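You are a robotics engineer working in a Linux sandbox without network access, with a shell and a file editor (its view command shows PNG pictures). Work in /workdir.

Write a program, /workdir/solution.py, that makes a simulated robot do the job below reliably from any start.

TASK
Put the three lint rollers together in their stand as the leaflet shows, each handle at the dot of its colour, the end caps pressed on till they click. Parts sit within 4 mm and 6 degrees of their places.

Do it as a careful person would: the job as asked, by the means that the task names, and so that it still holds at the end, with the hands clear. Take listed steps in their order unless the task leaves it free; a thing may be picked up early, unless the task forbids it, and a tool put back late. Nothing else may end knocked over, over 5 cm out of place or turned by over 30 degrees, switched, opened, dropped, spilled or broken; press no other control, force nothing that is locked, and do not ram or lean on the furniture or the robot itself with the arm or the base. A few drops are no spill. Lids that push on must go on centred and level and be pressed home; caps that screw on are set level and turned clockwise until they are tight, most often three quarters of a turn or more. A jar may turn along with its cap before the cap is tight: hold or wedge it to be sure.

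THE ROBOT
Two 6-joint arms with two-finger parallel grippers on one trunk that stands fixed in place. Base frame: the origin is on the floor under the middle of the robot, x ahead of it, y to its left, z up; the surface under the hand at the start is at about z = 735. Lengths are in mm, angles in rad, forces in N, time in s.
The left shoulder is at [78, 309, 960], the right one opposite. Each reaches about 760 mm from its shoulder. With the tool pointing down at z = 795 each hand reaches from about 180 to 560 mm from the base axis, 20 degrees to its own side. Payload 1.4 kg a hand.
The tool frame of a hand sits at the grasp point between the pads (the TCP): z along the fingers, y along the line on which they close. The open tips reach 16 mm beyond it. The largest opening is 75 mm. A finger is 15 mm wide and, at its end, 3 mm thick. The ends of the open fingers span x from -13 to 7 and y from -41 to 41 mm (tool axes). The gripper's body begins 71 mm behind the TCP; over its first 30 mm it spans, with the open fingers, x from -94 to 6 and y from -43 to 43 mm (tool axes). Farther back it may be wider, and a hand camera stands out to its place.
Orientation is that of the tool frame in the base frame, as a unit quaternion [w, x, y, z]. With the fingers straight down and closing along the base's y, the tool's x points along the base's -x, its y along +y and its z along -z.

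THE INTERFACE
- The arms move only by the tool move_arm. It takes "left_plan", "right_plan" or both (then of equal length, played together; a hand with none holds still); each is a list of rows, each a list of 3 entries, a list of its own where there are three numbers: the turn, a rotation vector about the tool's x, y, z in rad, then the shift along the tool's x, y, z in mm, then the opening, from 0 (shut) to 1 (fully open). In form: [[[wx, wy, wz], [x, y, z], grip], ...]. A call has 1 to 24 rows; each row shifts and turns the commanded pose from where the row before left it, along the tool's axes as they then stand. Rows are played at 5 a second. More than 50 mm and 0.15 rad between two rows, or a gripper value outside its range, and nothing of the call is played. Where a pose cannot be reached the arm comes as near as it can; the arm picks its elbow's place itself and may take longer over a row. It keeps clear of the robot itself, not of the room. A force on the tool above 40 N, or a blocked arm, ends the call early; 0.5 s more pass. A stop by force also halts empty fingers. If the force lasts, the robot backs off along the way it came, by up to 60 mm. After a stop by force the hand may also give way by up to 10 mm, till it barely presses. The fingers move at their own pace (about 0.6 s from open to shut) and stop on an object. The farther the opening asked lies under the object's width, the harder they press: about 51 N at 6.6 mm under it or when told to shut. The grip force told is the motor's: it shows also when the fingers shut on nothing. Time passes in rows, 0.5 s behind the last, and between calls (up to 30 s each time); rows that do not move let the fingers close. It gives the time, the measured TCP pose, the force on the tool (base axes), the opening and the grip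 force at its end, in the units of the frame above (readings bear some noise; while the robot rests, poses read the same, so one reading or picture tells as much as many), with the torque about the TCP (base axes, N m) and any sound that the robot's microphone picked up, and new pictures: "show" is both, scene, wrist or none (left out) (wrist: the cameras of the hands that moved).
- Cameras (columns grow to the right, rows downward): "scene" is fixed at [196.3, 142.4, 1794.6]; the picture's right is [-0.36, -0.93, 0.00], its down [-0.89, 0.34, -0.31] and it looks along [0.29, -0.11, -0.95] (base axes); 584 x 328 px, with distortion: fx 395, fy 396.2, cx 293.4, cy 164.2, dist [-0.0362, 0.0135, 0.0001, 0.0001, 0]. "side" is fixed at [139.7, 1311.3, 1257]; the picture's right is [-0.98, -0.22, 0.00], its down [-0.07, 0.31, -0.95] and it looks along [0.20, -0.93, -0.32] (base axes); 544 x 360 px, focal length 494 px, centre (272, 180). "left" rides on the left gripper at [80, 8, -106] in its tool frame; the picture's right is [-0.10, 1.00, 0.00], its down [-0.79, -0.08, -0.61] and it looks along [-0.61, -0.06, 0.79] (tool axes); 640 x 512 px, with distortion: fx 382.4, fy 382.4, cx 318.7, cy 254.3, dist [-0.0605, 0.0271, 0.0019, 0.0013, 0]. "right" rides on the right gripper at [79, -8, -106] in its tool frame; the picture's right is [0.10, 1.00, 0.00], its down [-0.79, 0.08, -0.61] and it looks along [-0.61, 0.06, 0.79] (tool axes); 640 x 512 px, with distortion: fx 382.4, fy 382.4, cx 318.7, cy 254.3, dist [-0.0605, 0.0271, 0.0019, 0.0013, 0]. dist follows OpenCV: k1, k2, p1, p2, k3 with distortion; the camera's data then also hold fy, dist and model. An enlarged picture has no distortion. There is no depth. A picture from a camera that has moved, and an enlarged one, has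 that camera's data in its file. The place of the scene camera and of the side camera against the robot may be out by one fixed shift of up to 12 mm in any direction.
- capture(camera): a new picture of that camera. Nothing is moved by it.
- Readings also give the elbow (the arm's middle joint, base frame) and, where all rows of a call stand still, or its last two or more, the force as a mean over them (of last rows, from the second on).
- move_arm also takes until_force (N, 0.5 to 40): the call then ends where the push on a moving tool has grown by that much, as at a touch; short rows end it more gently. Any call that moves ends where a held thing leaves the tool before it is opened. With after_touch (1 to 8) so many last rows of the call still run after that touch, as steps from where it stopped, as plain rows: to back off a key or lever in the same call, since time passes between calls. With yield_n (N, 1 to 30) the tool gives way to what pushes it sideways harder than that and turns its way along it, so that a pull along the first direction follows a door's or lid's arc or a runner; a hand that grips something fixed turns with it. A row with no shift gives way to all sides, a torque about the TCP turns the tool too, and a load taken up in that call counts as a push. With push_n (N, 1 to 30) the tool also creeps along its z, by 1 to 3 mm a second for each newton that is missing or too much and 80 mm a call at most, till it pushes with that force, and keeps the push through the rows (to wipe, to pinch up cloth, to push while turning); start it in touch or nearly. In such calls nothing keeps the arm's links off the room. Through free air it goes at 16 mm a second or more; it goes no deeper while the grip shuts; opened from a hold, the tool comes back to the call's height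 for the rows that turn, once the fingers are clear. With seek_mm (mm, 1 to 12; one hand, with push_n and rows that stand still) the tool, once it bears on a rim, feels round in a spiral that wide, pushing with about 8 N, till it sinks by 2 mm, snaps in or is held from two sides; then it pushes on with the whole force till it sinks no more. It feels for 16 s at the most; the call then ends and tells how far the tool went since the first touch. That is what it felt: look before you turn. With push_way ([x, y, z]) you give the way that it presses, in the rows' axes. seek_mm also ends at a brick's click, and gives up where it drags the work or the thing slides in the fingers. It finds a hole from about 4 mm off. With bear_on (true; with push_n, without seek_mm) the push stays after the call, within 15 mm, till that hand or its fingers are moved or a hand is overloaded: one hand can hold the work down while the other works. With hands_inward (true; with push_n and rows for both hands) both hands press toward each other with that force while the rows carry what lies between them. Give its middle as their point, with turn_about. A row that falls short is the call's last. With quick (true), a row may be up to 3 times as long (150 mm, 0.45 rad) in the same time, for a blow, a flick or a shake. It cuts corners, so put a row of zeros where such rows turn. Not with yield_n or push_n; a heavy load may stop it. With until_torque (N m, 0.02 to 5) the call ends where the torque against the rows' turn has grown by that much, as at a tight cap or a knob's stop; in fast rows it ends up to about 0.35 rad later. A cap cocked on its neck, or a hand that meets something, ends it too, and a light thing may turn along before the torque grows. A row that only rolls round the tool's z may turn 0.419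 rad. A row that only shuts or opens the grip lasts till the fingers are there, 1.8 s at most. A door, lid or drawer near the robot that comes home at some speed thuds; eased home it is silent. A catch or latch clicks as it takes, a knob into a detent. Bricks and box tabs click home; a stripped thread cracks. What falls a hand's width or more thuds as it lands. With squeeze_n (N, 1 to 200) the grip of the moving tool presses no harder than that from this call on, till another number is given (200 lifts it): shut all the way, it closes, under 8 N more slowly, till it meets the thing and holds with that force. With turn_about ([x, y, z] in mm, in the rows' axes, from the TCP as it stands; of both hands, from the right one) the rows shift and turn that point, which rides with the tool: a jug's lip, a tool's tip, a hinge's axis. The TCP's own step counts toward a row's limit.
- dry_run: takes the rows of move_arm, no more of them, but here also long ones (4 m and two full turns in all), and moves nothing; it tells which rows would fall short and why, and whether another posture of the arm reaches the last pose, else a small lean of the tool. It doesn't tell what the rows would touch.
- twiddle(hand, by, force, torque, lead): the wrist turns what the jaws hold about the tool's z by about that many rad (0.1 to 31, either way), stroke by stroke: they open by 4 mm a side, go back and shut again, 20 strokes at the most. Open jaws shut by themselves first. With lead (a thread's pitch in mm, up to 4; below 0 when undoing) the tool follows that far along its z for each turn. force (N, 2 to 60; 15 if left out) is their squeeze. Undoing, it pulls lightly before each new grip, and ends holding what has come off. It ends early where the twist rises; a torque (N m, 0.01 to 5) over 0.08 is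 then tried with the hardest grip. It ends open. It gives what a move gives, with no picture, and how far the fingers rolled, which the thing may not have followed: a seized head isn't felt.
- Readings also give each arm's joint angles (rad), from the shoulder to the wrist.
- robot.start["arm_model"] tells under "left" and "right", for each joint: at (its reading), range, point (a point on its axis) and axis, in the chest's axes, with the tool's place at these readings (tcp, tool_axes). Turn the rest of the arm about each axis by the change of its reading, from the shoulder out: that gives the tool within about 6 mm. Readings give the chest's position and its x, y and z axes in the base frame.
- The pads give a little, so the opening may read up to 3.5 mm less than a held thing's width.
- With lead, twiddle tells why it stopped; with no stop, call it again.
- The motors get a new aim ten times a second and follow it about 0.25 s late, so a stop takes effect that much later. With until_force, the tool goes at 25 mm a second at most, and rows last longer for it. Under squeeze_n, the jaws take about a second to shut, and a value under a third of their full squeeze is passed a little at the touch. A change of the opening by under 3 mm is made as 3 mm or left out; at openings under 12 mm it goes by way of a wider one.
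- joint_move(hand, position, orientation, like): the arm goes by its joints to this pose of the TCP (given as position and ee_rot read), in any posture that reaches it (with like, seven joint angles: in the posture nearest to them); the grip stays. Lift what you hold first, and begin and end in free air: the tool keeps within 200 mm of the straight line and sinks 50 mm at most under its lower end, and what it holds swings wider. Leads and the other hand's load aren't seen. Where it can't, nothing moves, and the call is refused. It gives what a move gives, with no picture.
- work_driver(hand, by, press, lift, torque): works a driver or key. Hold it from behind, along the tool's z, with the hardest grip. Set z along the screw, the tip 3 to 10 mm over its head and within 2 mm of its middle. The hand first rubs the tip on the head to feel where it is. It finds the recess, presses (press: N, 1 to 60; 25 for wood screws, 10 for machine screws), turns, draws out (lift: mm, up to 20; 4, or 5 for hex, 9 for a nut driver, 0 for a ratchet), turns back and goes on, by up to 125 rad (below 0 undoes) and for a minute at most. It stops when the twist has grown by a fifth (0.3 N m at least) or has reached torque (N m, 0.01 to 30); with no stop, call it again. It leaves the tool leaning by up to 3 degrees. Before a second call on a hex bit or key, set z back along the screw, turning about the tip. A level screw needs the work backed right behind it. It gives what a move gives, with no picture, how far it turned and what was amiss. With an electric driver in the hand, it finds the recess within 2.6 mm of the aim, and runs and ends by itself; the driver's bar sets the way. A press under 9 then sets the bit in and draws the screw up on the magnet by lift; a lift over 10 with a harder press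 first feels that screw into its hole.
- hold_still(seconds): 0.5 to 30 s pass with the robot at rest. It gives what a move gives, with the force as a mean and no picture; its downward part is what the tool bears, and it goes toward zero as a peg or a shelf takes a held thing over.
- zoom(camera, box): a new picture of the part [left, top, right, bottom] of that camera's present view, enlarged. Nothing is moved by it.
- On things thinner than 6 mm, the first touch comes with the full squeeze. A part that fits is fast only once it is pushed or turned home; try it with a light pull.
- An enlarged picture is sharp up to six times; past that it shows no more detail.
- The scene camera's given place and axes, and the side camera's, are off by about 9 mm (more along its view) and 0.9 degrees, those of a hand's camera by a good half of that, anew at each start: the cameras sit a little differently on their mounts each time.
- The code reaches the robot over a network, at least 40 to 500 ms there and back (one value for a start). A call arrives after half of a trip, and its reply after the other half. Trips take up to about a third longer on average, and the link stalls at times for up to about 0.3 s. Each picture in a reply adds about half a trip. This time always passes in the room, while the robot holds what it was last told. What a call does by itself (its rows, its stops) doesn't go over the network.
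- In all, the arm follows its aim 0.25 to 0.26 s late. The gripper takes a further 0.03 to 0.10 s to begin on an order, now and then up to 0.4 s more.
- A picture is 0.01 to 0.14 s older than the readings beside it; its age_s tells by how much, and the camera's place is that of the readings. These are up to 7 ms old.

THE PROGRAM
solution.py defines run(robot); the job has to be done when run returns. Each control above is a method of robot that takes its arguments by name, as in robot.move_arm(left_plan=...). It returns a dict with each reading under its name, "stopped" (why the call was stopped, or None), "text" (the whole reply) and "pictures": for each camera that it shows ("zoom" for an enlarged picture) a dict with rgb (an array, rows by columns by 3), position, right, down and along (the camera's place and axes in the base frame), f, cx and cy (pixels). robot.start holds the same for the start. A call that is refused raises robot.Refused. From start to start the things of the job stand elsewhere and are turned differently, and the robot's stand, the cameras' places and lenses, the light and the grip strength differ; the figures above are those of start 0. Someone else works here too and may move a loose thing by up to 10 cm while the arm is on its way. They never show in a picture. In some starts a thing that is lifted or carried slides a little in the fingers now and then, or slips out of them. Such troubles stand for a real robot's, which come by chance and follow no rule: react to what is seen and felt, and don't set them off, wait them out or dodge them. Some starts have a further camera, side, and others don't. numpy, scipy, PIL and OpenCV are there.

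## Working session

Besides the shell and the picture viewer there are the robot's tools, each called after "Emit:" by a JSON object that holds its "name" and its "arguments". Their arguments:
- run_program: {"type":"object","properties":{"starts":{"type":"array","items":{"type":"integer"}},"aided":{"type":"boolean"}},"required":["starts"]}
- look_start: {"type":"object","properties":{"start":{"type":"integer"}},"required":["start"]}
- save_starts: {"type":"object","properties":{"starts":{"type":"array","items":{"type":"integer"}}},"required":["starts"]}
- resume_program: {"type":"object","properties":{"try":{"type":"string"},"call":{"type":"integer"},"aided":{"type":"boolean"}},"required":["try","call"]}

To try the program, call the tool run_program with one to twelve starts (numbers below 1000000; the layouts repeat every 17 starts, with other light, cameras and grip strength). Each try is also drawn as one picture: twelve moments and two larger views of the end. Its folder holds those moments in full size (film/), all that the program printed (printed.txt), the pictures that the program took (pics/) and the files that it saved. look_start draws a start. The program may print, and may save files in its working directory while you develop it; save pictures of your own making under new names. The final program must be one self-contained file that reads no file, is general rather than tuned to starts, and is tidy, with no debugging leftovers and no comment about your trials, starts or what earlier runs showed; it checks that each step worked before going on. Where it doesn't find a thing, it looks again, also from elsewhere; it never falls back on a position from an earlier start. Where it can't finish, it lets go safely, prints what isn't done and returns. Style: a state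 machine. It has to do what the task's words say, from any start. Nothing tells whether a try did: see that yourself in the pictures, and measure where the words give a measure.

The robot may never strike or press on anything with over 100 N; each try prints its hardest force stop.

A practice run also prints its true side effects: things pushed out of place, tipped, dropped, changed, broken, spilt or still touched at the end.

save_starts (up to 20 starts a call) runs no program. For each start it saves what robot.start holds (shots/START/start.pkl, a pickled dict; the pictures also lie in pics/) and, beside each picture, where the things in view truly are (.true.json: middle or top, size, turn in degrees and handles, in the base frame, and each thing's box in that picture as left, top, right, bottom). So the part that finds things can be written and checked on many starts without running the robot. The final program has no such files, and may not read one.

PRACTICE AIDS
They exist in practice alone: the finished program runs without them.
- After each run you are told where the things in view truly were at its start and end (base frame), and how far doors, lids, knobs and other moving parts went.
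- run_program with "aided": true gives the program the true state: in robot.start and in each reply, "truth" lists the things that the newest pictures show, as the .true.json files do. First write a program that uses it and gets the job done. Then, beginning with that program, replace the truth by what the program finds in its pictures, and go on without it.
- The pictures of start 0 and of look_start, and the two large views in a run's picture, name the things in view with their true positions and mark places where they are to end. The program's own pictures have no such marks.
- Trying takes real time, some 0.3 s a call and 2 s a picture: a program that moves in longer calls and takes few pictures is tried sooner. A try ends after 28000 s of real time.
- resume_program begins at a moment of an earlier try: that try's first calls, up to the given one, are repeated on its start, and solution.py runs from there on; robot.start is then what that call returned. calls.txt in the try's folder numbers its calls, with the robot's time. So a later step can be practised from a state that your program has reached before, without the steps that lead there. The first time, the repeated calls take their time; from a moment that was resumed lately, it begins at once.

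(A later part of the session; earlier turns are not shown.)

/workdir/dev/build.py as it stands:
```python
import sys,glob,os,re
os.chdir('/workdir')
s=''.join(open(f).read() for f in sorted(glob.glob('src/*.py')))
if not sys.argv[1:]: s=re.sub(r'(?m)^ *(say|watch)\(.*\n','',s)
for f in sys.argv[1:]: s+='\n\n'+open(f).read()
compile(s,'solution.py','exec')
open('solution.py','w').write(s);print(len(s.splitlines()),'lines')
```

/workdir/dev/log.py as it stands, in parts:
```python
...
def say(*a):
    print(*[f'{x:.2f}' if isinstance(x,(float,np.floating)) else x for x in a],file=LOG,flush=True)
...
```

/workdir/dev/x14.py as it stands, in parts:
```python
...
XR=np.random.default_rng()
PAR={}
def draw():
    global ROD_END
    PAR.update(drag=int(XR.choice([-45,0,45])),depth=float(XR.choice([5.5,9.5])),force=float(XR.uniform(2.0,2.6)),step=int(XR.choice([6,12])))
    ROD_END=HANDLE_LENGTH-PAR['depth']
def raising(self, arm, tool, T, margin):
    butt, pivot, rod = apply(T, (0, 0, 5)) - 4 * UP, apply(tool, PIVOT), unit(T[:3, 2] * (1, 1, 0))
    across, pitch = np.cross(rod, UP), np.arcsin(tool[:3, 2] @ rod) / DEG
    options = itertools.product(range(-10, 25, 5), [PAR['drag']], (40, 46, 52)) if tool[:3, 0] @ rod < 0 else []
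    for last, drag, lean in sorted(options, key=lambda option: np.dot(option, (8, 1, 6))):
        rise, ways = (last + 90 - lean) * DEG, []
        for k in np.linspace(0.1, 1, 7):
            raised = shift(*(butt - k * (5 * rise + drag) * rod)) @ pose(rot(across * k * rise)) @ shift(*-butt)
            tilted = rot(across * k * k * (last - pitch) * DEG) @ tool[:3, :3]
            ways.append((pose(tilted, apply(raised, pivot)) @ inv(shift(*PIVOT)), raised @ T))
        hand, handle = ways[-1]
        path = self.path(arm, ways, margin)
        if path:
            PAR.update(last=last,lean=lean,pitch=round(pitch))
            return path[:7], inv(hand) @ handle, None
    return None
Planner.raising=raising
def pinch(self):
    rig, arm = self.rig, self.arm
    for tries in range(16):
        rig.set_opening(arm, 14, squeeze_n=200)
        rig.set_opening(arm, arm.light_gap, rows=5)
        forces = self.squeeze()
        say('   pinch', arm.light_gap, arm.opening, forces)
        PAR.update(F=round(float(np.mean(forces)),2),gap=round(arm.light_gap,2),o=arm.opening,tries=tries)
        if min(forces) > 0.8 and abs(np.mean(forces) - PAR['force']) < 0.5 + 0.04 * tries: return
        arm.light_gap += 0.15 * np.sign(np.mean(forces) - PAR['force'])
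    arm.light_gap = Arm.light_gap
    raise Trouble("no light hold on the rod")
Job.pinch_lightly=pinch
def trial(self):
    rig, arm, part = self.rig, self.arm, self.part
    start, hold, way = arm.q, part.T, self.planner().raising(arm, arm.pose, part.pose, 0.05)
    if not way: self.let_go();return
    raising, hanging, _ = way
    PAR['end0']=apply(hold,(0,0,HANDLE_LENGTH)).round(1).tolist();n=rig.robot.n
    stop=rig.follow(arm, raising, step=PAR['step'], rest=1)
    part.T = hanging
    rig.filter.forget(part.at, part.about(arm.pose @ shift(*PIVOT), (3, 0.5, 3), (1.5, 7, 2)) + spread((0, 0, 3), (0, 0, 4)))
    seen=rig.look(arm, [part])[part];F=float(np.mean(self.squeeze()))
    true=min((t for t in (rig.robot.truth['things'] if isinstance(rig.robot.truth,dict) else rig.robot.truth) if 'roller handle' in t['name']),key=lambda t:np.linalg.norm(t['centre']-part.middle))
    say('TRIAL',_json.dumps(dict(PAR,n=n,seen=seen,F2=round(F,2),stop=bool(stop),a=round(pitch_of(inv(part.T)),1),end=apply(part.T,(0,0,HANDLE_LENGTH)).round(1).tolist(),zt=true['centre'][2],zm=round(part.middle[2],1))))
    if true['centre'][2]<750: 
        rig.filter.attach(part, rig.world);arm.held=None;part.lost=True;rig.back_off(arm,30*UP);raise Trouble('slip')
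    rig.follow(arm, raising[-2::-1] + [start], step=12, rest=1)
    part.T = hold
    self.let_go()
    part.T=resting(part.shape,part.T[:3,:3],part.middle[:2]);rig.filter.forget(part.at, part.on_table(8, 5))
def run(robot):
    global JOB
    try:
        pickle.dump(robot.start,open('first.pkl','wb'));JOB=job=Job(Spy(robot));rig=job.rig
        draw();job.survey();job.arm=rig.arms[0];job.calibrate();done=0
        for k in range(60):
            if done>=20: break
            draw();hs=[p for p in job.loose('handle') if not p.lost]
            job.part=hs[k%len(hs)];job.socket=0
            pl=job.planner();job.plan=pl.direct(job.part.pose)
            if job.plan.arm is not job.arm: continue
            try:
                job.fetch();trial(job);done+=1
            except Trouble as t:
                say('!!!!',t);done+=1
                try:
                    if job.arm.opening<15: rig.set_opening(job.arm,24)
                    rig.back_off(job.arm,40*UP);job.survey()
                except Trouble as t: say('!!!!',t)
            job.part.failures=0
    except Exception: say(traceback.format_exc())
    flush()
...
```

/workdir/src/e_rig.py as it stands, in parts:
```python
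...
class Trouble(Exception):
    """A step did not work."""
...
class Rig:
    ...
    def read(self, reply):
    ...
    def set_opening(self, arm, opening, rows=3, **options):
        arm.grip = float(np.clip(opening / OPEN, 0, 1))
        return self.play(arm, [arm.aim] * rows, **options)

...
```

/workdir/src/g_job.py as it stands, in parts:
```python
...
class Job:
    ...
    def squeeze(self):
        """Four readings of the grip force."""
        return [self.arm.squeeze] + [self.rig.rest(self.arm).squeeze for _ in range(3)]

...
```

```bash
cd /workdir; cp tmp/solution_049.py solution.py; cat > tmp/t26.py <<'EOF'
import glob,json,sys,numpy as np
R=[]
for f in sorted(sum((glob.glob(f'runs/{p}*/dev.txt') for p in sys.argv[1:]),[])):
    for l in open(f):
        if l.startswith('TRIAL'):
            d=json.loads(l[6:]);d['run']=f.split('/')[1];d['slip']=d['zt']<750;R.append(d)
print(len(R),'slips',sum(d['slip'] for d in R))
def tab(name,key):
    print(name)
    for v in sorted({key(d) for d in R}):
        r=[d for d in R if key(d)==v];ok=[d for d in r if not d['slip'] and d['seen']]
        e=np.array([d['end'] for d in ok]) if ok else np.zeros((1,3))
        print('  ',v,len(r),'slip',sum(d['slip'] for d in r),'under',sum((not d['slip']) and (not d['seen'] or d['a']-d['lean']>16) for d in r),'a-lean %.1f'%np.median([d['a']-d['lean'] for d in ok] or [0]),'end',e.mean(0).round(1),e.std(0).round(1),'tries %.1f'%np.mean([d['tries']+1 for d in r]))
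if __name__=='__main__':
    for k in [k for k in ('drag','depth','step','deep','last','run') if k in R[0]]: tab(k,lambda d:d[k])
    tab('F',lambda d:round(d['F']*4)/4)
    tab('depth,drag',lambda d:(d['depth'],d['drag']))
    for d in R:
        if d['slip']: print(d['run'],d['n'],{k:d[k] for k in('drag','depth','step','last','lean','pitch','F','o','end0','stop')})
EOF
python3 tmp/t26.py 051; grep -h '!!!!' runs/051*/dev.txt | cut -c1-70 | sort | uniq -c; grep -l Traceback runs/051*/dev.txt
```

```text
187 slips 18
drag
   -45 63 slip 3 under 14 a-lean 4.9 end [-2.4  0.2  5.4] [2.8 0.3 6.9] tries 2.6
   0 68 slip 9 under 12 a-lean 4.4 end [-2.3  0.1  5.7] [2.3 0.4 6.7] tries 3.4
   45 56 slip 6 under 7 a-lean 4.2 end [-2.5  0.3  4.2] [2.1 0.2 3.4] tries 2.4
depth
   5.5 95 slip 8 under 20 a-lean 4.2 end [-0.8  0.1  5.6] [2.1 0.3 5.1] tries 3.1
   9.5 92 slip 10 under 13 a-lean 4.8 end [-4.1  0.3  4.6] [1.5 0.4 6.9] tries 2.6
step
   6 94 slip 10 under 19 a-lean 4.6 end [-2.7  0.2  5.5] [2.5 0.3 5.7] tries 3.1
   12 93 slip 8 under 14 a-lean 4.3 end [-2.1  0.2  4.8] [2.4 0.4 6.3] tries 2.5
last
   -10 87 slip 15 under 4 a-lean 3.7 end [-2.4  0.2  3.7] [2.2 0.2 3.5] tries 2.8
   -5 22 slip 0 under 3 a-lean 4.5 end [-2.   0.3  4.4] [2.2 0.2 3.8] tries 1.9
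   0 22 slip 0 under 5 a-lean 5.2 end [-2.2  0.3  5.4] [1.8 0.3 6. ] tries 3.1
   5 29 slip 2 under 11 a-lean 6.3 end [-2.6  0.   7.8] [3.5 0.6 8.6] tries 3.3
   10 18 slip 1 under 5 a-lean 7.9 end [-2.5  0.2  8.1] [ 3.   0.5 10.1] tries 2.9
   15 6 slip 0 under 3 a-lean 8.5 end [-4.   0.2  6.5] [1.3 0.3 3.7] tries 2.3
   20 3 slip 0 under 2 a-lean 6.2 end [-4.4  0.3  2.3] [0. 0. 0.] tries 4.0
run
   051_start1000 16 slip 3 under 3 a-lean 3.9 end [-2.2  0.3  3.2] [1.9 0.2 4.8] tries 4.0
   051_start1001 18 slip 4 under 0 a-lean 4.3 end [-2.6  0.1  2.8] [2.  0.1 2.2] tries 2.6
   051_start1002 20 slip 4 under 0 a-lean 4.0 end [-1.5  0.1  3.7] [2.2 0.2 2. ] tries 2.8
   051_start1003 19 slip 0 under 5 a-lean 7.4 end [-2.2  0.4  4.4] [2.7 0.2 4.4] tries 3.2
   051_start1004 18 slip 0 under 3 a-lean 3.0 end [-1.5  0.   6.5] [2.1 0.4 7.4] tries 2.3
   051_start1006 17 slip 0 under 10 a-lean 6.4 end [-2.5 -0.   8.5] [2.  0.3 7. ] tries 4.9
   051_start1007 20 slip 1 under 4 a-lean 4.8 end [-3.8  0.1  7.6] [1.9 0.3 8.7] tries 2.2
   051_start1008 20 slip 3 under 0 a-lean 3.2 end [-3.2  0.5  2. ] [2.5 0.1 2.1] tries 2.6
   051_start1010 20 slip 3 under 3 a-lean 5.5 end [-1.9  0.2  5.2] [2.9 0.2 3.8] tries 2.6
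   051_start1011 19 slip 0 under 5 a-lean 5.8 end [-2.6  0.2  7.2] [2.9 0.7 8. ] tries 1.7
F
   1.5 2 slip 1 under 0 a-lean 6.1 end [-4.6  0.4  1.8] [0. 0. 0.] tries 11.5
   1.75 19 slip 4 under 0 a-lean 4.1 end [-2.9  0.3  4. ] [1.5 0.2 2.1] tries 1.9
   2.0 50 slip 7 under 2 a-lean 4.2 end [-2.6  0.3  4.1] [2.  0.2 2.2] tries 2.1
   2.25 44 slip 2 under 6 a-lean 4.8 end [-2.2  0.2  4.6] [2.3 0.3 5.7] tries 2.0
   2.5 33 slip 0 under 9 a-lean 4.4 end [-2.   0.1  6.4] [2.5 0.5 7.9] tries 3.0
   2.75 23 slip 2 under 7 a-lean 5.2 end [-2.5 -0.   7.3] [2.7 0.5 9.2] tries 3.4
   3.0 15 slip 2 under 8 a-lean 12.2 end [-2.9  0.2  6.5] [4.7 0.4 7.3] tries 6.6
   3.25 1 slip 0 under 1 a-lean 0.0 end [0. 0. 0.] [0. 0. 0.] tries 7.0
depth,drag
   (5.5, -45) 33 slip 2 under 10 a-lean 4.7 end [-0.7  0.1  5.8] [2.6 0.3 5.7] tries 2.5
   (5.5, 0) 37 slip 4 under 7 a-lean 4.0 end [-1.   0.1  5.9] [2.  0.3 5.4] tries 3.5
   (5.5, 45) 25 slip 2 under 3 a-lean 3.9 end [-0.6  0.2  5.1] [1.4 0.3 3.9] tries 3.3
   (9.5, -45) 30 slip 1 under 4 a-lean 5.2 end [-4.1  0.3  5. ] [1.8 0.4 8. ] tries 2.8
   (9.5, 0) 31 slip 5 under 5 a-lean 5.6 end [-4.   0.2  5.4] [1.5 0.6 8.1] tries 3.2
   (9.5, 45) 31 slip 4 under 4 a-lean 4.4 end [-4.2  0.4  3.4] [1.  0.2 2.5] tries 1.8
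051_start1000 301 {'drag': 0, 'depth': 5.5, 'step': 12, 'last': -10, 'lean': 40, 'pitch': 30, 'F': 3.1, 'o': 7.5, 'end0': [-6.5, 0.1, 14.2], 'stop': False}
051_start1000 567 {'drag': 0, 'depth': 9.5, 'step': 6, 'last': -10, 'lean': 40, 'pitch': 30, 'F': 2.9, 'o': 7.7, 'end0': [-8.2, -0.0, 16.2], 'stop': False}
051_start1000 736 {'drag': 0, 'depth': 9.5, 'step': 6, 'last': -10, 'lean': 40, 'pitch': 8, 'F': 1.58, 'o': 7.8, 'end0': [-10.2, -0.0, 11.3], 'stop': False}
051_start1001 59 {'drag': 45, 'depth': 5.5, 'step': 6, 'last': -10, 'lean': 40, 'pitch': 8, 'F': 1.82, 'o': 7.8, 'end0': [-6.6, 0.0, 10.7], 'stop': False}
051_start1001 223 {'drag': -45, 'depth': 9.5, 'step': 12, 'last': 5, 'lean': 40, 'pitch': 22, 'F': 1.98, 'o': 7.7, 'end0': [-8.8, -0.0, 15.6], 'stop': False}
051_start1001 538 {'drag': 45, 'depth': 9.5, 'step': 6, 'last': -10, 'lean': 40, 'pitch': -1, 'F': 1.7, 'o': 7.8, 'end0': [-11.9, 0.0, 10.6], 'stop': False}
051_start1001 673 {'drag': 0, 'depth': 9.5, 'step': 12, 'last': -10, 'lean': 40, 'pitch': 8, 'F': 1.9, 'o': 7.8, 'end0': [-9.9, 0.0, 12.5], 'stop': False}
051_start1002 275 {'drag': 0, 'depth': 5.5, 'step': 6, 'last': -10, 'lean': 40, 'pitch': 0, 'F': 2.0, 'o': 7.8, 'end0': [-6.1, -0.0, 10.9], 'stop': False}
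051_start1002 532 {'drag': 45, 'depth': 9.5, 'step': 12, 'last': -10, 'lean': 40, 'pitch': -11, 'F': 1.7, 'o': 7.8, 'end0': [-11.3, 0.0, 12.6], 'stop': False}
051_start1002 689 {'drag': 0, 'depth': 9.5, 'step': 12, 'last': -10, 'lean': 40, 'pitch': -12, 'F': 2.32, 'o': 8.6, 'end0': [-11.2, 0.2, 11.1], 'stop': False}
051_start1002 804 {'drag': 45, 'depth': 9.5, 'step': 6, 'last': -10, 'lean': 40, 'pitch': -11, 'F': 1.92, 'o': 8.4, 'end0': [-10.7, 0.1, 12.1], 'stop': False}
051_start1007 464 {'drag': -45, 'depth': 5.5, 'step': 6, 'last': 5, 'lean': 40, 'pitch': 7, 'F': 2.02, 'o': 7.6, 'end0': [-7.1, 0.0, 11.0], 'stop': False}
051_start1008 212 {'drag': 0, 'depth': 5.5, 'step': 6, 'last': -10, 'lean': 40, 'pitch': -1, 'F': 2.67, 'o': 7.6, 'end0': [-5.9, 0.0, 9.2], 'stop': True}
051_start1008 406 {'drag': -45, 'depth': 5.5, 'step': 12, 'last': -10, 'lean': 40, 'pitch': 0, 'F': 2.1, 'o': 7.8, 'end0': [-7.6, -0.0, 10.7], 'stop': False}
051_start1008 572 {'drag': 0, 'depth': 5.5, 'step': 12, 'last': -10, 'lean': 40, 'pitch': -10, 'F': 2.35, 'o': 7.6, 'end0': [-5.7, 0.0, 10.1], 'stop': False}
051_start1010 162 {'drag': 0, 'depth': 9.5, 'step': 12, 'last': 10, 'lean': 40, 'pitch': 22, 'F': 1.78, 'o': 7.7, 'end0': [-9.4, 0.0, 14.3], 'stop': False}
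051_start1010 346 {'drag': 45, 'depth': 9.5, 'step': 6, 'last': -10, 'lean': 40, 'pitch': 8, 'F': 2.7, 'o': 7.7, 'end0': [-9.2, 0.1, 13.2], 'stop': True}
051_start1010 675 {'drag': 45, 'depth': 5.5, 'step': 6, 'last': -10, 'lean': 40, 'pitch': 8, 'F': 2.1, 'o': 7.7, 'end0': [-6.1, 0.0, 10.0], 'stop': False}
     11 !!!! TROUBLE a handle is not where it was
      2 !!!! TROUBLE no light hold on the rod
     11 !!!! a handle is not where it was
      2 !!!! no light hold on the rod
     18 !!!! slip
```

```bash
cd /workdir; cat > tmp/t27.py <<'EOF'
import sys;sys.argv=['',*sys.argv[1:]]
exec(open('tmp/t26.py').read().split("if __name__")[0])
for run in sorted({d['run'] for d in R}):
    print(run)
    print('  '+' | '.join(f"{d['F']:.1f}>{d['F2']:.1f} g{d['gap']:.2f} L{d['last']} p{d['pitch']} "+('SLIP' if d['slip'] else f"a{d['a']:.0f}" if d['seen'] else 'unseen') for d in R if d['run']==run))
EOF
python3 tmp/t27.py 051; grep -h pinch runs/051_start1006/dev.txt | head -60
```

```text
187 slips 18
051_start1000
  2.5>3.5 g7.70 L-10 p14 unseen | 1.8>1.5 g7.55 L-10 p21 a44 | 1.8>1.1 g7.55 L-10 p30 a43 | 2.0>1.4 g7.55 L-10 p15 a44 | 3.1>3.2 g7.40 L-10 p30 SLIP | 2.5>3.0 g7.55 L-10 p15 a63 | 2.9>2.7 g7.55 L-10 p30 SLIP | 2.9>3.3 g7.55 L-10 p7 unseen | 2.5>1.5 g7.55 L-10 p-11 a42 | 1.6>0.0 g7.40 L-10 p8 SLIP | 2.9>3.1 g7.70 L-10 p7 a55 | 1.8>1.6 g7.85 L-10 p-10 a41 | 2.0>1.7 g7.40 L-10 p-10 a42 | 2.8>2.5 g7.70 L-10 p-10 a47 | 2.3>1.5 g7.70 L-10 p-1 a42 | 2.0>1.8 g7.70 L-10 p0 a44
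051_start1001
  1.8>0.0 g7.40 L-10 p8 SLIP | 2.4>2.7 g8.00 L0 p22 a44 | 2.5>2.1 g8.00 L-5 p14 a44 | 2.8>2.1 g8.00 L0 p-1 a44 | 2.0>0.0 g7.25 L5 p22 SLIP | 2.7>2.2 g7.55 L0 p8 a45 | 1.7>1.7 g7.55 L5 p22 a44 | 2.7>1.9 g7.55 L-5 p0 a45 | 1.9>1.8 g7.55 L-10 p0 a44 | 2.3>2.7 g7.25 L-10 p0 a43 | 2.3>2.3 g7.40 L-10 p0 a46 | 2.6>2.8 g7.40 L-10 p0 a44 | 1.7>0.1 g7.40 L-10 p-1 SLIP | 2.6>1.8 g7.55 L-10 p-1 a44 | 2.1>1.6 g7.55 L-10 p0 a44 | 2.8>2.1 g7.40 L-10 p0 a45 | 1.9>0.0 g7.40 L-10 p8 SLIP | 2.3>2.0 g7.55 L-10 p8 a43
051_start1002
  2.4>2.7 g7.55 L-10 p15 a46 | 2.0>1.6 g7.40 L-10 p0 a42 | 2.1>2.2 g7.25 L-10 p8 a42 | 2.2>2.2 g7.25 L-10 p15 a44 | 2.5>1.9 g7.25 L-10 p0 a45 | 2.2>2.4 g7.40 L-10 p8 a44 | 2.5>1.8 g7.40 L-10 p15 a44 | 2.0>0.1 g7.25 L-10 p0 SLIP | 2.5>2.3 g7.40 L-10 p8 a44 | 2.3>2.5 g7.40 L-10 p14 a47 | 2.1>2.2 g7.40 L-10 p0 a44 | 1.9>1.8 g7.25 L-10 p8 a44 | 2.3>2.3 g7.85 L-10 p15 a45 | 1.7>0.1 g7.40 L-10 p-11 SLIP | 2.4>1.6 g7.40 L-10 p8 a44 | 2.0>2.0 g7.40 L-10 p17 a44 | 2.3>0.0 g7.40 L-10 p-12 SLIP | 2.7>2.2 g7.40 L-10 p9 a44 | 2.0>2.0 g7.40 L-10 p16 a44 | 1.9>0.0 g7.40 L-10 p-11 SLIP
051_start1003
  2.2>2.4 g7.85 L10 p22 a48 | 2.1>1.7 g7.85 L-5 p15 a44 | 2.0>1.9 g7.85 L0 p22 a44 | 3.0>3.4 g7.25 L20 p22 unseen | 2.2>2.6 g7.25 L10 p14 a67 | 2.2>2.9 g7.25 L0 p21 a62 | 3.1>3.1 g7.70 L5 p21 unseen | 2.2>2.3 g7.70 L-5 p14 a45 | 2.0>1.6 g7.70 L15 p21 a48 | 2.9>2.8 g7.25 L-5 p14 a45 | 2.3>2.3 g7.25 L-5 p8 a45 | 1.9>2.5 g7.25 L10 p22 a46 | 2.3>2.3 g7.70 L0 p14 a51 | 2.0>2.8 g7.70 L5 p8 a50 | 1.9>1.9 g7.70 L10 p22 a47 | 2.1>1.9 g7.70 L-5 p14 a45 | 2.9>3.4 g7.25 L5 p8 a60 | 2.2>2.4 g7.25 L5 p22 a49 | 2.1>2.2 g7.25 L-5 p14 a44
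051_start1004
  1.5>1.8 g7.70 L10 p15 a46 | 2.7>2.0 g7.55 L-5 p8 a43 | 2.2>1.4 g7.55 L-10 p0 a44 | 2.5>2.5 g7.25 L-10 p0 a46 | 2.8>2.5 g7.25 L10 p21 a81 | 2.6>2.8 g7.25 L-5 p7 a56 | 2.4>2.5 g7.25 L-10 p7 a43 | 2.2>1.7 g7.40 L-10 p8 a43 | 2.1>1.8 g7.40 L-10 p7 a35 | 2.1>2.2 g7.40 L0 p45 a43 | 2.2>2.1 g7.40 L-10 p8 a42 | 2.1>1.4 g7.40 L-10 p-1 a31 | 2.4>2.0 g7.40 L-10 p8 a43 | 2.1>2.0 g7.40 L-10 p0 a42 | 2.6>2.6 g7.40 L-10 p8 a43 | 1.9>1.1 g7.55 L-10 p-10 a41 | 2.2>2.3 g7.25 L0 p46 unseen | 2.3>2.3 g7.25 L-10 p-10 a43
051_start1006
  2.5>3.1 g7.70 L5 p21 unseen | 2.6>3.2 g7.55 L0 p22 a62 | 2.0>2.1 g7.70 L10 p15 a46 | 3.0>3.0 g7.70 L5 p15 unseen | 2.3>2.5 g7.85 L-10 p0 a46 | 1.6>1.6 g7.85 L5 p14 a45 | 3.0>3.4 g7.70 L0 p22 unseen | 2.5>2.1 g7.85 L-5 p0 a41 | 2.8>3.1 g7.40 L10 p15 unseen | 2.6>2.9 g7.40 L0 p22 a72 | 1.9>2.1 g7.55 L-5 p0 a44 | 1.8>1.6 g7.55 L-5 p14 a44 | 2.0>1.8 g7.55 L-5 p15 a44 | 3.0>3.5 g7.55 L-10 p0 a72 | 2.6>2.7 g7.55 L-5 p14 unseen | 2.7>2.2 g7.55 L-5 p1 a57 | 2.3>2.5 g7.70 L10 p15 a57
051_start1007
  2.0>1.7 g7.55 L5 p8 a44 | 2.3>2.7 g7.55 L10 p22 a80 | 2.4>2.1 g7.55 L20 p15 a46 | 1.9>1.9 g7.55 L5 p7 a45 | 3.2>3.3 g7.25 L5 p21 unseen | 2.1>2.4 g7.40 L20 p15 unseen | 2.5>2.5 g7.40 L5 p22 a44 | 2.6>3.0 g7.55 L5 p15 a77 | 2.1>2.3 g7.70 L-10 p15 a45 | 2.2>1.9 g7.70 L5 p15 a45 | 2.0>0.1 g7.25 L5 p7 SLIP | 2.5>2.4 g7.55 L0 p15 a44 | 2.6>2.0 g7.55 L10 p15 a45 | 2.2>2.5 g7.55 L0 p15 a45 | 1.9>2.5 g7.55 L5 p15 a46 | 1.8>1.9 g7.55 L0 p15 a44 | 2.0>1.9 g7.55 L0 p8 a44 | 1.9>1.8 g7.55 L5 p8 a46 | 2.0>1.1 g7.55 L10 p8 a43 | 1.6>1.8 g7.55 L-10 p8 a45
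051_start1008
  2.7>2.7 g7.85 L-10 p-1 a43 | 2.5>3.0 g7.70 L-10 p7 a43 | 2.3>1.9 g7.85 L-10 p-10 a44 | 1.9>1.8 g7.85 L-10 p0 a42 | 2.7>0.1 g7.25 L-10 p-1 SLIP | 2.6>2.6 g7.55 L-10 p-11 a42 | 2.6>2.2 g7.40 L-10 p14 a44 | 2.2>1.8 g7.40 L-10 p0 a43 | 2.2>2.3 g7.40 L-10 p-11 a43 | 2.1>0.1 g7.40 L-10 p0 SLIP | 2.4>2.6 g7.55 L-10 p-10 a43 | 2.9>2.9 g7.40 L-10 p-10 a43 | 2.3>2.4 g7.25 L-10 p-10 a44 | 2.9>3.1 g7.25 L-10 p-10 a44 | 2.4>0.1 g7.25 L-10 p-10 SLIP | 2.9>2.8 g7.40 L-10 p0 a44 | 1.9>1.6 g7.40 L-10 p-10 a44 | 2.0>2.1 g7.70 L-10 p-10 a40 | 2.2>2.2 g7.70 L-10 p-1 a44 | 2.0>2.1 g7.70 L-10 p-20 a42
051_start1010
  2.6>3.2 g7.70 L5 p22 a56 | 1.9>2.3 g7.85 L-5 p8 a45 | 1.6>1.5 g7.85 L5 p14 a44 | 1.8>0.1 g7.25 L10 p22 SLIP | 2.8>2.8 g7.40 L0 p8 a45 | 2.8>3.0 g7.25 L10 p15 a49 | 3.0>3.0 g7.10 L10 p22 a50 | 2.7>0.0 g7.40 L-10 p8 SLIP | 2.7>3.0 g7.70 L15 p23 a48 | 2.5>2.6 g7.70 L5 p8 a46 | 2.1>2.5 g7.70 L15 p22 a63 | 2.3>2.5 g7.85 L15 p38 a62 | 2.0>2.0 g7.85 L-10 p8 a44 | 2.0>2.1 g7.85 L15 p15 a45 | 2.0>1.6 g7.85 L-5 p8 a44 | 2.1>1.9 g7.85 L-10 p9 a45 | 2.0>1.5 g7.85 L5 p22 a42 | 2.1>0.1 g7.25 L-10 p8 SLIP | 2.9>2.9 g7.70 L15 p38 unseen | 2.2>2.6 g7.70 L0 p7 a47
051_start1011
  2.3>1.8 g7.70 L5 p21 a46 | 2.8>3.1 g7.70 L5 p30 a66 | 2.9>3.0 g7.70 L5 p14 a64 | 2.5>2.6 g7.70 L0 p22 a45 | 2.3>2.8 g7.70 L0 p22 a46 | 2.8>2.7 g7.70 L5 p22 a72 | 2.4>2.4 g7.70 L-5 p21 a44 | 2.1>1.9 g7.70 L10 p22 a47 | 2.0>2.1 g7.70 L-5 p21 a45 | 2.1>1.6 g7.70 L5 p14 a46 | 1.7>2.0 g7.70 L-5 p22 a45 | 1.7>1.1 g7.40 L0 p21 a45 | 2.2>2.5 g7.25 L10 p22 a46 | 2.6>3.1 g7.25 L5 p21 a64 | 2.6>2.4 g7.25 L-5 p22 a44 | 2.2>2.9 g7.25 L10 p21 a53 | 1.9>2.2 g7.25 L0 p22 a44 | 2.4>2.5 g7.25 L0 p22 a45 | 2.4>2.8 g7.55 L5 p21 a79
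   pinch 7.70 7.60 [4.4, 3.7, 4.4, 3.7]
   pinch 7.85 7.60 [3.3, 3.2, 3.5, 3.6]
   pinch 8.00 9.00 [0.2, 0.0, 0.0, 0.0]
   pinch 7.85 8.10 [0.7, 0.3, 0.3, 0.4]
   pinch 7.70 8.10 [0.0, 0.0, 0.1, 0.0]
   pinch 7.55 8.30 [0.1, 0.1, 0.1, 0.0]
   pinch 7.40 8.50 [0.1, 0.0, 0.1, 0.1]
   pinch 7.25 7.60 [3.6, 3.5, 3.9, 3.8]
   pinch 7.40 7.60 [3.7, 3.4, 3.3, 3.5]
   pinch 7.55 7.60 [2.9, 2.7, 3.4, 3.2]
   pinch 7.70 7.60 [2.2, 3.0, 2.4, 2.6]
   pinch 7.70 7.70 [1.4, 1.3, 1.4, 0.6]
   pinch 7.55 7.70 [0.9, 1.9, 1.5, 1.6]
   pinch 7.40 7.70 [0.6, 0.5, 0.7, 0.9]
   pinch 7.25 8.10 [0.2, 0.0, 0.0, 0.0]
   pinch 7.10 8.10 [0.1, 0.1, 0.1, 0.0]
   pinch 6.95 7.40 [6.4, 5.9, 6.6, 6.6]
   pinch 7.10 7.40 [5.4, 4.8, 5.3, 5.1]
   pinch 7.25 7.60 [4.6, 4.7, 3.6, 4.1]
   pinch 7.40 7.60 [3.7, 4.0, 3.1, 4.1]
   pinch 7.55 7.60 [2.4, 2.5, 2.9, 2.7]
   pinch 7.55 7.70 [3.1, 2.8, 3.5, 3.3]
   pinch 7.70 7.70 [2.0, 2.0, 1.8, 2.2]
   pinch 7.70 7.70 [1.2, 1.9, 1.6, 1.8]
   pinch 7.55 7.70 [1.8, 1.3, 1.7, 1.2]
   pinch 7.40 7.70 [1.3, 1.8, 1.5, 1.4]
   pinch 7.25 7.90 [42.3, 0.0, 0.1, 0.1]
   pinch 7.40 7.90 [0.1, 0.0, 0.0, 0.0]
   pinch 7.25 7.90 [0.0, 0.1, 0.0, 0.0]
   pinch 7.10 7.90 [0.1, 0.1, 0.0, 0.1]
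   pinch 6.95 7.20 [6.8, 7.0, 6.9, 6.5]
   pinch 7.10 7.40 [4.7, 5.7, 5.2, 5.5]
   pinch 7.25 7.40 [4.6, 4.6, 4.5, 4.7]
   pinch 7.40 7.60 [3.9, 3.9, 3.8, 3.6]
   pinch 7.55 7.60 [2.9, 3.9, 4.0, 3.7]
   pinch 7.70 7.60 [3.1, 3.1, 2.8, 2.8]
   pinch 7.70 7.70 [3.4, 3.4, 3.1, 3.7]
   pinch 7.85 7.70 [2.1, 2.6, 1.8, 2.7]
   pinch 7.85 7.90 [0.9, 2.0, 1.8, 1.9]
   pinch 7.85 7.90 [1.4, 0.8, 1.2, 1.0]
   pinch 7.70 7.90 [1.3, 1.3, 1.3, 1.3]
   pinch 7.55 7.90 [1.2, 0.1, 0.3, 0.7]
   pinch 7.40 7.90 [0.4, 0.7, 0.5, 0.6]
   pinch 7.25 7.90 [42.5, 0.1, 0.0, 0.1]
   pinch 7.40 7.90 [0.1, 0.0, 0.1, 0.0]
   pinch 7.25 7.90 [0.2, 0.1, 0.1, 0.1]
   pinch 7.10 7.90 [0.1, 0.2, 0.0, 0.1]
   pinch 6.95 7.20 [7.2, 7.0, 6.8, 7.1]
   pinch 7.10 7.40 [5.6, 5.0, 5.4, 5.3]
   pinch 7.25 7.40 [4.7, 4.2, 4.4, 4.6]
   pinch 7.40 7.60 [3.8, 3.6, 3.8, 3.8]
   pinch 7.55 7.60 [4.0, 3.7, 3.4, 3.7]
   pinch 7.70 7.60 [3.2, 3.0, 3.2, 2.8]
   pinch 7.70 7.70 [3.9, 3.9, 3.7, 3.1]
   pinch 7.85 7.70 [2.4, 2.7, 2.3, 2.7]
   pinch 7.85 7.70 [1.5, 1.7, 1.2, 1.3]
   pinch 7.70 7.70 [0.8, 1.1, 1.4, 1.3]
   pinch 7.55 7.90 [1.2, 1.0, 1.0, 0.8]
   pinch 7.40 7.90 [0.7, 0.4, 0.9, 1.1]
   pinch 7.25 7.90 [0.1, 0.1, 0.1, 0.0]
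```

```bash
cd /workdir; cat > tmp/t28.py <<'EOF'
exec(open('tmp/t26.py').read().split("if __name__")[0])
for d in R: d['slip']=d['F2']<0.5
tab('gap',lambda d:d['gap'])
tab('o-gap',lambda d:round(round((d['o']-d['gap'])/.15)*.15,2))
tab('F+5.5*(gap-7.7)',lambda d:round((d['F']+5.5*(d['gap']-7.7))*2)/2)
EOF
python3 tmp/t28.py 051 | cut -c1-60; for r in 1001 1002 1008; do echo $r; grep -h "pinch\|TRIAL" runs/051_start$r/dev.txt | sed -E 's/TRIAL.*"F2": ([0-9.]+).*/=> \1\n/; s/   pinch//' | tr '\n' '@' | sed 's/@@/\n/g; s/@/ ;/g' | cut -c1-330; done
```

```text
187 slips 18
gap
   7.1 1 slip 0 under 0 a-lean 9.6 end [4.4 0.2 5.3] [0. 0. 
   7.25 37 slip 7 under 9 a-lean 5.1 end [-0.9  0.1  6.9] [2
   7.4 44 slip 9 under 4 a-lean 3.7 end [-2.5  0.2  4.2] [2.
   7.55 42 slip 0 under 10 a-lean 4.4 end [-2.9  0.1  6.7] [
   7.7 41 slip 0 under 11 a-lean 6.1 end [-3.2  0.3  4. ] [2
   7.85 19 slip 0 under 1 a-lean 4.4 end [-2.7  0.2  3.9] [1
   8.0 3 slip 0 under 0 a-lean 4.4 end [-1.3  0.2  1.6] [0.7
o-gap
   -0.3 4 slip 0 under 0 a-lean 4.4 end [-0.5  0.2  2.6] [1.
   -0.15 20 slip 0 under 6 a-lean 5.0 end [-2.4  0.2  4.9] [
   0.0 28 slip 0 under 9 a-lean 5.2 end [-3.4  0.2  7.3] [2.
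   0.15 41 slip 0 under 9 a-lean 5.0 end [-2.6  0.3  4.9] [2
   0.3 31 slip 4 under 4 a-lean 3.9 end [-2.1  0.1  5. ] [2.
   0.45 40 slip 9 under 3 a-lean 4.0 end [-2.3  0.1  4.5] [2
   0.6 21 slip 1 under 4 a-lean 4.9 end [-1.5  0.3  4.6] [2.
   1.05 1 slip 1 under 0 a-lean 0.0 end [0. 0. 0.] [0. 0. 0.
   1.2 1 slip 1 under 0 a-lean 0.0 end [0. 0. 0.] [0. 0. 0.]
F+5.5*(gap-7.7)
   -0.5 16 slip 5 under 2 a-lean 5.0 end [-1.6  0.2  4.8] [2
   0.0 21 slip 6 under 3 a-lean 4.9 end [-0.5  0.2  5.8] [2.
   0.5 29 slip 4 under 5 a-lean 3.5 end [-1.7  0.   6. ] [2.
   1.0 31 slip 1 under 2 a-lean 3.9 end [-3.1  0.2  4.6] [1.
   1.5 16 slip 0 under 4 a-lean 5.2 end [-3.1  0.1  7.8] [ 2
   2.0 30 slip 0 under 8 a-lean 5.3 end [-2.7  0.3  5. ] [2.
   2.5 17 slip 0 under 3 a-lean 5.4 end [-2.4  0.3  2.8] [1.
   3.0 22 slip 0 under 8 a-lean 4.9 end [-3.3  0.2  5.5] [2.
   3.5 2 slip 0 under 0 a-lean 1.9 end [-4.7  0.2  3.4] [0.5
   4.0 2 slip 0 under 0 a-lean 4.4 end [-1.2  0.2  2.1] [0.8
   4.5 1 slip 0 under 0 a-lean 4.4 end [-1.4  0.3  0.5] [0. 
1001
 7.70 7.80 [1.1, 0.6, 0.7, 0.4] ; 7.55 8.00 [0.8, 0.6, 0.5, 0.5] ; 7.40 7.80 [1.9, 2.4, 1.2, 1.8] ;=> 0.03
 7.40 7.50 [4.5, 4.4, 4.8, 4.9] ; 7.55 7.70 [3.7, 3.6, 3.4, 4.0] ; 7.70 7.70 [3.4, 3.1, 3.3, 2.9] ; 7.85 7.70 [2.5, 2.5, 3.0, 2.8] ; 8.00 7.70 [2.9, 2.4, 1.9, 2.5] ;=> 2.67
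 8.00 7.70 [2.6, 2.8, 2.1, 2.3] ;=> 2.15
 8.00 7.80 [3.0, 2.6, 2.7, 2.9] ;=> 2.1
 8.00 7.70 [1.7, 1.7, 2.0, 1.3] ; 7.85 7.70 [1.6, 2.0, 1.4, 1.6] ; 7.70 7.80 [1.6, 2.0, 1.9, 1.8] ; 7.55 7.80 [1.3, 1.2, 1.5, 1.3] ; 7.40 7.80 [1.7, 1.5, 1.4, 1.4] ; 7.25 7.70 [2.3, 2.1, 1.8, 1.7] ;=> 0.03
 7.25 7.50 [6.5, 6.3, 6.2, 6.4] ; 7.40 7.70 [4.2, 4.2, 3.7, 4.0] ; 7.55 7.80 [3.0, 2.7, 2.8, 2.4] ;=> 2.25
 7.55 7.80 [1.7, 1.4, 2.0, 1.8] ;=> 1.7
 7.55 7.80 [2.0, 2.9, 3.2, 2.8] ;=> 1.95
 7.55 7.70 [1.9, 1.9, 2.1, 1.5] ;=> 1.75
 7.55 7.70 [1.7, 1.5, 2.0, 1.8] ; 7.40 7.80 [1.8, 1.2, 1.7, 1.9] ; 7.25 7.70 [2.8, 2.2, 1.9, 2.4] ;=> 2.67
 7.25 7.70 [3.4, 3.1, 2.9, 3.4] ; 7.40 7.80 [2.5, 2.5, 2.2, 2.0] ;=> 2.28
 7.40 7.80 [1.6, 1.1, 1.4, 1.3] ; 7.25 7.70 [1.4, 4.6, 4.2, 4.2] ; 7.40 7.80 [3.1, 2.8, 2.4, 2.3] ;=> 2.77
 7.40 7.80 [2.0, 1.4, 1.5, 1.9] ;=> 0.12
 7.40 7.70 [3.6, 3.7, 3.1, 3.3] ; 7.55 7.80 [2.5, 2.9, 2.1, 3.1] ;=> 1.8
 7.55 7.80 [2.4, 2.2, 2.2, 1.8] ;=> 1.6
 7.55 7.80 [2.5, 1.8, 1.1, 1.8] ; 7.40 7.80 [1.8, 1.6, 1.5, 1.2] ; 7.25 7.70 [41.3, 3.9, 3.8, 3.6] ; 7.40 7.80 [3.6, 2.6, 2.6, 2.5] ;=> 2.08
 7.40 7.80 [1.7, 2.6, 1.8, 1.5] ;=> 0.03
 7.40 7.40 [5.0, 5.4, 5.5, 4.7] ; 7.55 7.50 [4.3, 4.0, 3.9, 4.0] ; 7.70 7.50 [4.6, 3.9, 3.9, 4.1] ; 7.85 7.50 [3.4, 3.2, 3.1, 3.5] ; 8.00 9.00 [0.1, 0.0, 0.1, 0.0] ; 7.85 7.80 [0.5, 0.2, 1.0, 0.8] ; 7.70 7.70 [1.1, 1.7, 1.6, 0.7] ; 7.55 7.70 [2.4, 2.5, 2.1, 2.2] ;=> 2.0
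1002
 7.70 8.20 [0.1, 0.1, 0.0, 0.0] ; 7.55 8.20 [0.2, 0.5, 1.0, 0.5] ; 7.40 8.40 [0.8, 0.9, 0.6, 0.9] ; 7.25 7.60 [5.0, 4.9, 5.3, 4.9] ; 7.40 7.80 [3.1, 3.5, 3.1, 3.0] ; 7.55 7.80 [2.0, 3.0, 2.6, 2.1] ;=> 2.7
 7.55 7.80 [1.3, 1.7, 1.1, 1.4] ; 7.40 7.80 [1.2, 1.4, 1.5, 1.6] ; 7.25 6.70 [0.0, 2.0, 38.9, 40.7] ; 7.40 7.80 [2.2, 2.1, 1.7, 2.2] ;=> 1.62
 7.40 7.80 [0.8, 0.3, 0.5, 0.7] ; 7.25 7.80 [2.4, 2.2, 2.0, 1.9] ;=> 2.23
 7.25 7.80 [2.1, 2.0, 2.5, 2.3] ;=> 2.17
 7.25 7.80 [2.6, 2.4, 2.7, 2.5] ;=> 1.88
 7.25 7.80 [37.4, 39.9, 40.0, 3.8] ; 7.40 7.80 [2.5, 1.8, 2.3, 2.4] ;=> 2.38
 7.40 7.80 [2.7, 2.4, 2.7, 2.4] ;=> 1.77
 7.40 7.80 [1.9, 1.4, 1.5, 1.5] ; 7.25 7.80 [2.2, 1.9, 2.0, 1.9] ;=> 0.05
 7.25 7.60 [5.0, 4.4, 4.4, 4.6] ; 7.40 7.80 [2.9, 1.9, 2.5, 2.8] ;=> 2.3
 7.40 8.00 [1.0, 1.2, 1.2, 0.7] ; 7.25 7.80 [39.4, 0.1, 0.3, 1.3] ; 7.40 7.80 [1.3, 2.2, 0.7, 1.6] ; 7.25 7.80 [41.1, 39.0, 39.9, 0.1] ; 7.40 8.00 [1.1, 1.2, 1.0, 0.3] ; 7.25 7.80 [3.5, 3.1, 3.4, 3.2] ; 7.40 7.80 [2.1, 2.4, 2.4, 2.3] ;=> 2.55
 7.40 7.80 [2.2, 2.2, 2.1, 1.9] ;=> 2.23
 7.40 8.20 [0.2, 0.3, 0.5, 0.5] ; 7.25 7.80 [1.9, 1.8, 1.9, 1.9] ;=> 1.77
 7.25 8.20 [38.6, 0.3, 0.3, 0.2] ; 7.40 7.30 [5.0, 5.3, 4.9, 4.9] ; 7.55 7.60 [3.1, 2.9, 3.3, 3.4] ; 7.70 7.60 [4.0, 3.1, 3.3, 3.8] ; 7.85 7.60 [2.5, 2.2, 2.4, 2.1] ;=> 2.3
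 7.85 8.00 [1.2, 1.5, 0.7, 0.7] ; 7.70 8.00 [0.4, 0.4, 0.6, 0.0] ; 7.55 8.00 [0.2, 0.4, 0.5, 0.6] ; 7.40 7.80 [1.8, 1.7, 1.7, 1.6] ;=> 0.1
 7.40 8.00 [2.7, 2.0, 2.6, 2.3] ;=> 1.65
 7.40 7.30 [5.5, 5.2, 5.1, 4.9] ; 7.55 7.30 [3.9, 3.9, 3.2, 3.7] ; 7.70 7.30 [3.0, 3.2, 3.2, 3.2] ; 7.85 7.60 [2.6, 3.2, 3.5, 3.3] ; 8.00 9.00 [0.1, 0.1, 0.2, 0.1] ; 7.85 8.00 [0.2, 0.3, 0.2, 0.4] ; 7.70 8.00 [0.1, 0.2, 0.3, 0.7] ; 7.55 8.00 [1.5, 0.7, 0.8, 1.2] ; 7.40 8.00 [1.2, 0.4, 0.3, 0.9] ; 7.25 7.80 [38.8, 0.1, 2.0, 2.0] 
 7.40 8.60 [2.3, 2.8, 2.1, 2.1] ;=> 0.03
 7.40 7.80 [2.9, 2.4, 2.7, 2.8] ;=> 2.23
 7.40 7.60 [2.2, 1.6, 1.9, 2.3] ;=> 2.05
 7.40 8.40 [1.6, 2.3, 1.9, 1.9] ;=> 0.03
1008
 7.70 7.60 [4.7, 4.9, 4.6, 4.8] ; 7.85 7.80 [2.8, 2.7, 2.6, 2.8] ;=> 2.67
 7.85 7.80 [1.0, 1.6, 1.3, 1.3] ; 7.70 7.80 [1.5, 1.3, 1.4, 1.4] ; 7.55 7.80 [1.2, 1.0, 0.9, 1.1] ; 7.40 7.90 [0.7, 0.5, 1.2, 1.0] ; 7.25 7.30 [5.3, 5.0, 5.3, 5.5] ; 7.40 7.50 [3.9, 3.7, 4.0, 4.0] ; 7.55 7.60 [3.1, 3.7, 2.7, 3.0] ; 7.70 7.60 [2.3, 2.6, 2.2, 3.0] ;=> 2.95
 7.70 7.60 [3.4, 2.9, 3.1, 3.5] ; 7.85 7.80 [2.1, 2.4, 2.2, 2.4] ;=> 1.92
 7.85 7.60 [1.9, 1.8, 1.7, 2.4] ;=> 1.77
 7.85 7.60 [2.0, 1.3, 1.7, 1.5] ; 7.70 7.60 [2.0, 1.2, 2.2, 2.1] ; 7.55 7.80 [1.0, 0.9, 1.3, 1.6] ; 7.40 7.80 [1.4, 1.1, 1.6, 1.7] ; 7.25 7.60 [3.0, 2.3, 2.6, 2.8] ;=> 0.05
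 7.25 7.60 [5.2, 4.8, 4.3, 4.1] ; 7.40 7.60 [4.0, 3.6, 3.9, 3.4] ; 7.55 7.80 [2.8, 2.7, 2.4, 2.6] ;=> 2.58
 7.55 7.80 [1.5, 1.1, 0.9, 0.8] ; 7.40 7.80 [0.8, 0.9, 0.9, 0.7] ; 7.25 7.60 [0.1, 2.6, 2.1, 2.4] ; 7.10 7.50 [5.0, 5.6, 5.0, 4.9] ; 7.25 7.60 [3.3, 3.6, 3.5, 3.4] ; 7.40 7.80 [2.5, 2.5, 2.6, 2.9] ;=> 2.2
 7.40 7.60 [2.0, 2.2, 2.6, 2.0] ;=> 1.8
 7.40 7.80 [2.3, 2.3, 2.5, 1.9] ;=> 2.27
 7.40 7.80 [0.8, 1.8, 1.9, 1.2] ; 7.25 7.60 [38.8, 0.0, 3.0, 2.9] ; 7.40 7.80 [2.3, 2.0, 1.9, 2.2] ;=> 0.08
 7.40 7.60 [4.2, 4.5, 4.3, 4.3] ; 7.55 7.80 [2.2, 2.5, 2.3, 2.7] ;=> 2.58
 7.55 7.80 [2.0, 1.5, 0.7, 1.4] ; 7.40 7.90 [1.3, 0.6, 1.1, 1.4] ; 7.25 7.60 [5.2, 5.5, 5.2, 5.0] ; 7.40 7.80 [2.9, 2.8, 2.8, 3.0] ;=> 2.92
 7.40 7.80 [1.1, 1.5, 1.3, 1.3] ; 7.25 7.60 [2.0, 2.5, 2.1, 2.7] ;=> 2.38
 7.25 7.80 [2.6, 3.0, 3.0, 3.1] ;=> 3.07
 7.25 7.60 [2.6, 1.8, 2.9, 2.1] ;=> 0.08
 7.25 7.60 [5.3, 5.3, 5.7, 4.6] ; 7.40 7.80 [2.9, 3.0, 3.1, 2.7] ;=> 2.8
 7.40 7.80 [1.8, 2.4, 1.5, 1.7] ;=> 1.6
 7.40 7.80 [0.9, 1.4, 1.3, 1.4] ; 7.25 7.50 [5.6, 5.6, 5.4, 5.2] ; 7.40 7.60 [3.8, 4.1, 4.0, 3.4] ; 7.55 7.60 [3.2, 2.5, 3.3, 3.3] ; 7.70 7.80 [2.4, 1.8, 1.9, 2.0] ;=> 2.15
 7.70 7.80 [2.7, 2.5, 1.8, 1.9] ;=> 2.17
 7.70 7.80 [2.4, 2.0, 2.0, 1.8] ;=> 2.08
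```

```bash
cd /workdir; python3 - <<'EOF'
s=open('dev/x14.py').read()
s=s.replace("PAR.update(drag=int(XR.choice([-45,0,45])),depth=float(XR.choice([5.5,9.5])),force=float(XR.uniform(2.0,2.6)),step=int(XR.choice([6,12])))",
"PAR.update(drag=0,depth=float(XR.choice([5.5,7.5])),deep=float(XR.choice([0,7.0,6.5])),step=12)")
s=s.replace("[PAR['drag']]","range(0,150,30)").replace("PAR.update(last=last,","PAR.update(drag=drag,last=last,")
a=s.index("def pinch(self)");b=s.index("Job.pinch_lightly")
s=s[:a]+'''def pinch(self):
    rig, arm = self.rig, self.arm
    gap,firm=7.6,PAR['deep']
    for tries in range(12):
        if firm:
            rig.set_opening(arm, 14, squeeze_n=200)
            rig.set_opening(arm, firm, rows=5)
            say('   pinch firm',firm,arm.opening,arm.squeeze)
        rig.set_opening(arm, 14, squeeze_n=200)
        rig.set_opening(arm, gap, rows=5)
        forces = self.squeeze();F=np.mean(forces)
        say('   pinch', gap, arm.opening, forces)
        PAR.update(F=round(float(F),2),gap=round(gap,2),o=arm.opening,tries=tries)
        if 0.7<F<2.3 and arm.opening<gap+0.45: return
        gap,firm=(gap+0.15,0) if F>=2.3 else (7.6,PAR['deep'] or 7.0)
    raise Trouble("no light hold on the rod")
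'''+s[b:]
s=s.replace("if true['centre'][2]<750: ","if F<0.3 and true['centre'][2]<750: ").replace("done>=20","done>=24")
open('dev/x15.py','w').write(s)
EOF
python3 dev/build.py dev/log.py dev/x15.py
```

```text
2128 lines
```

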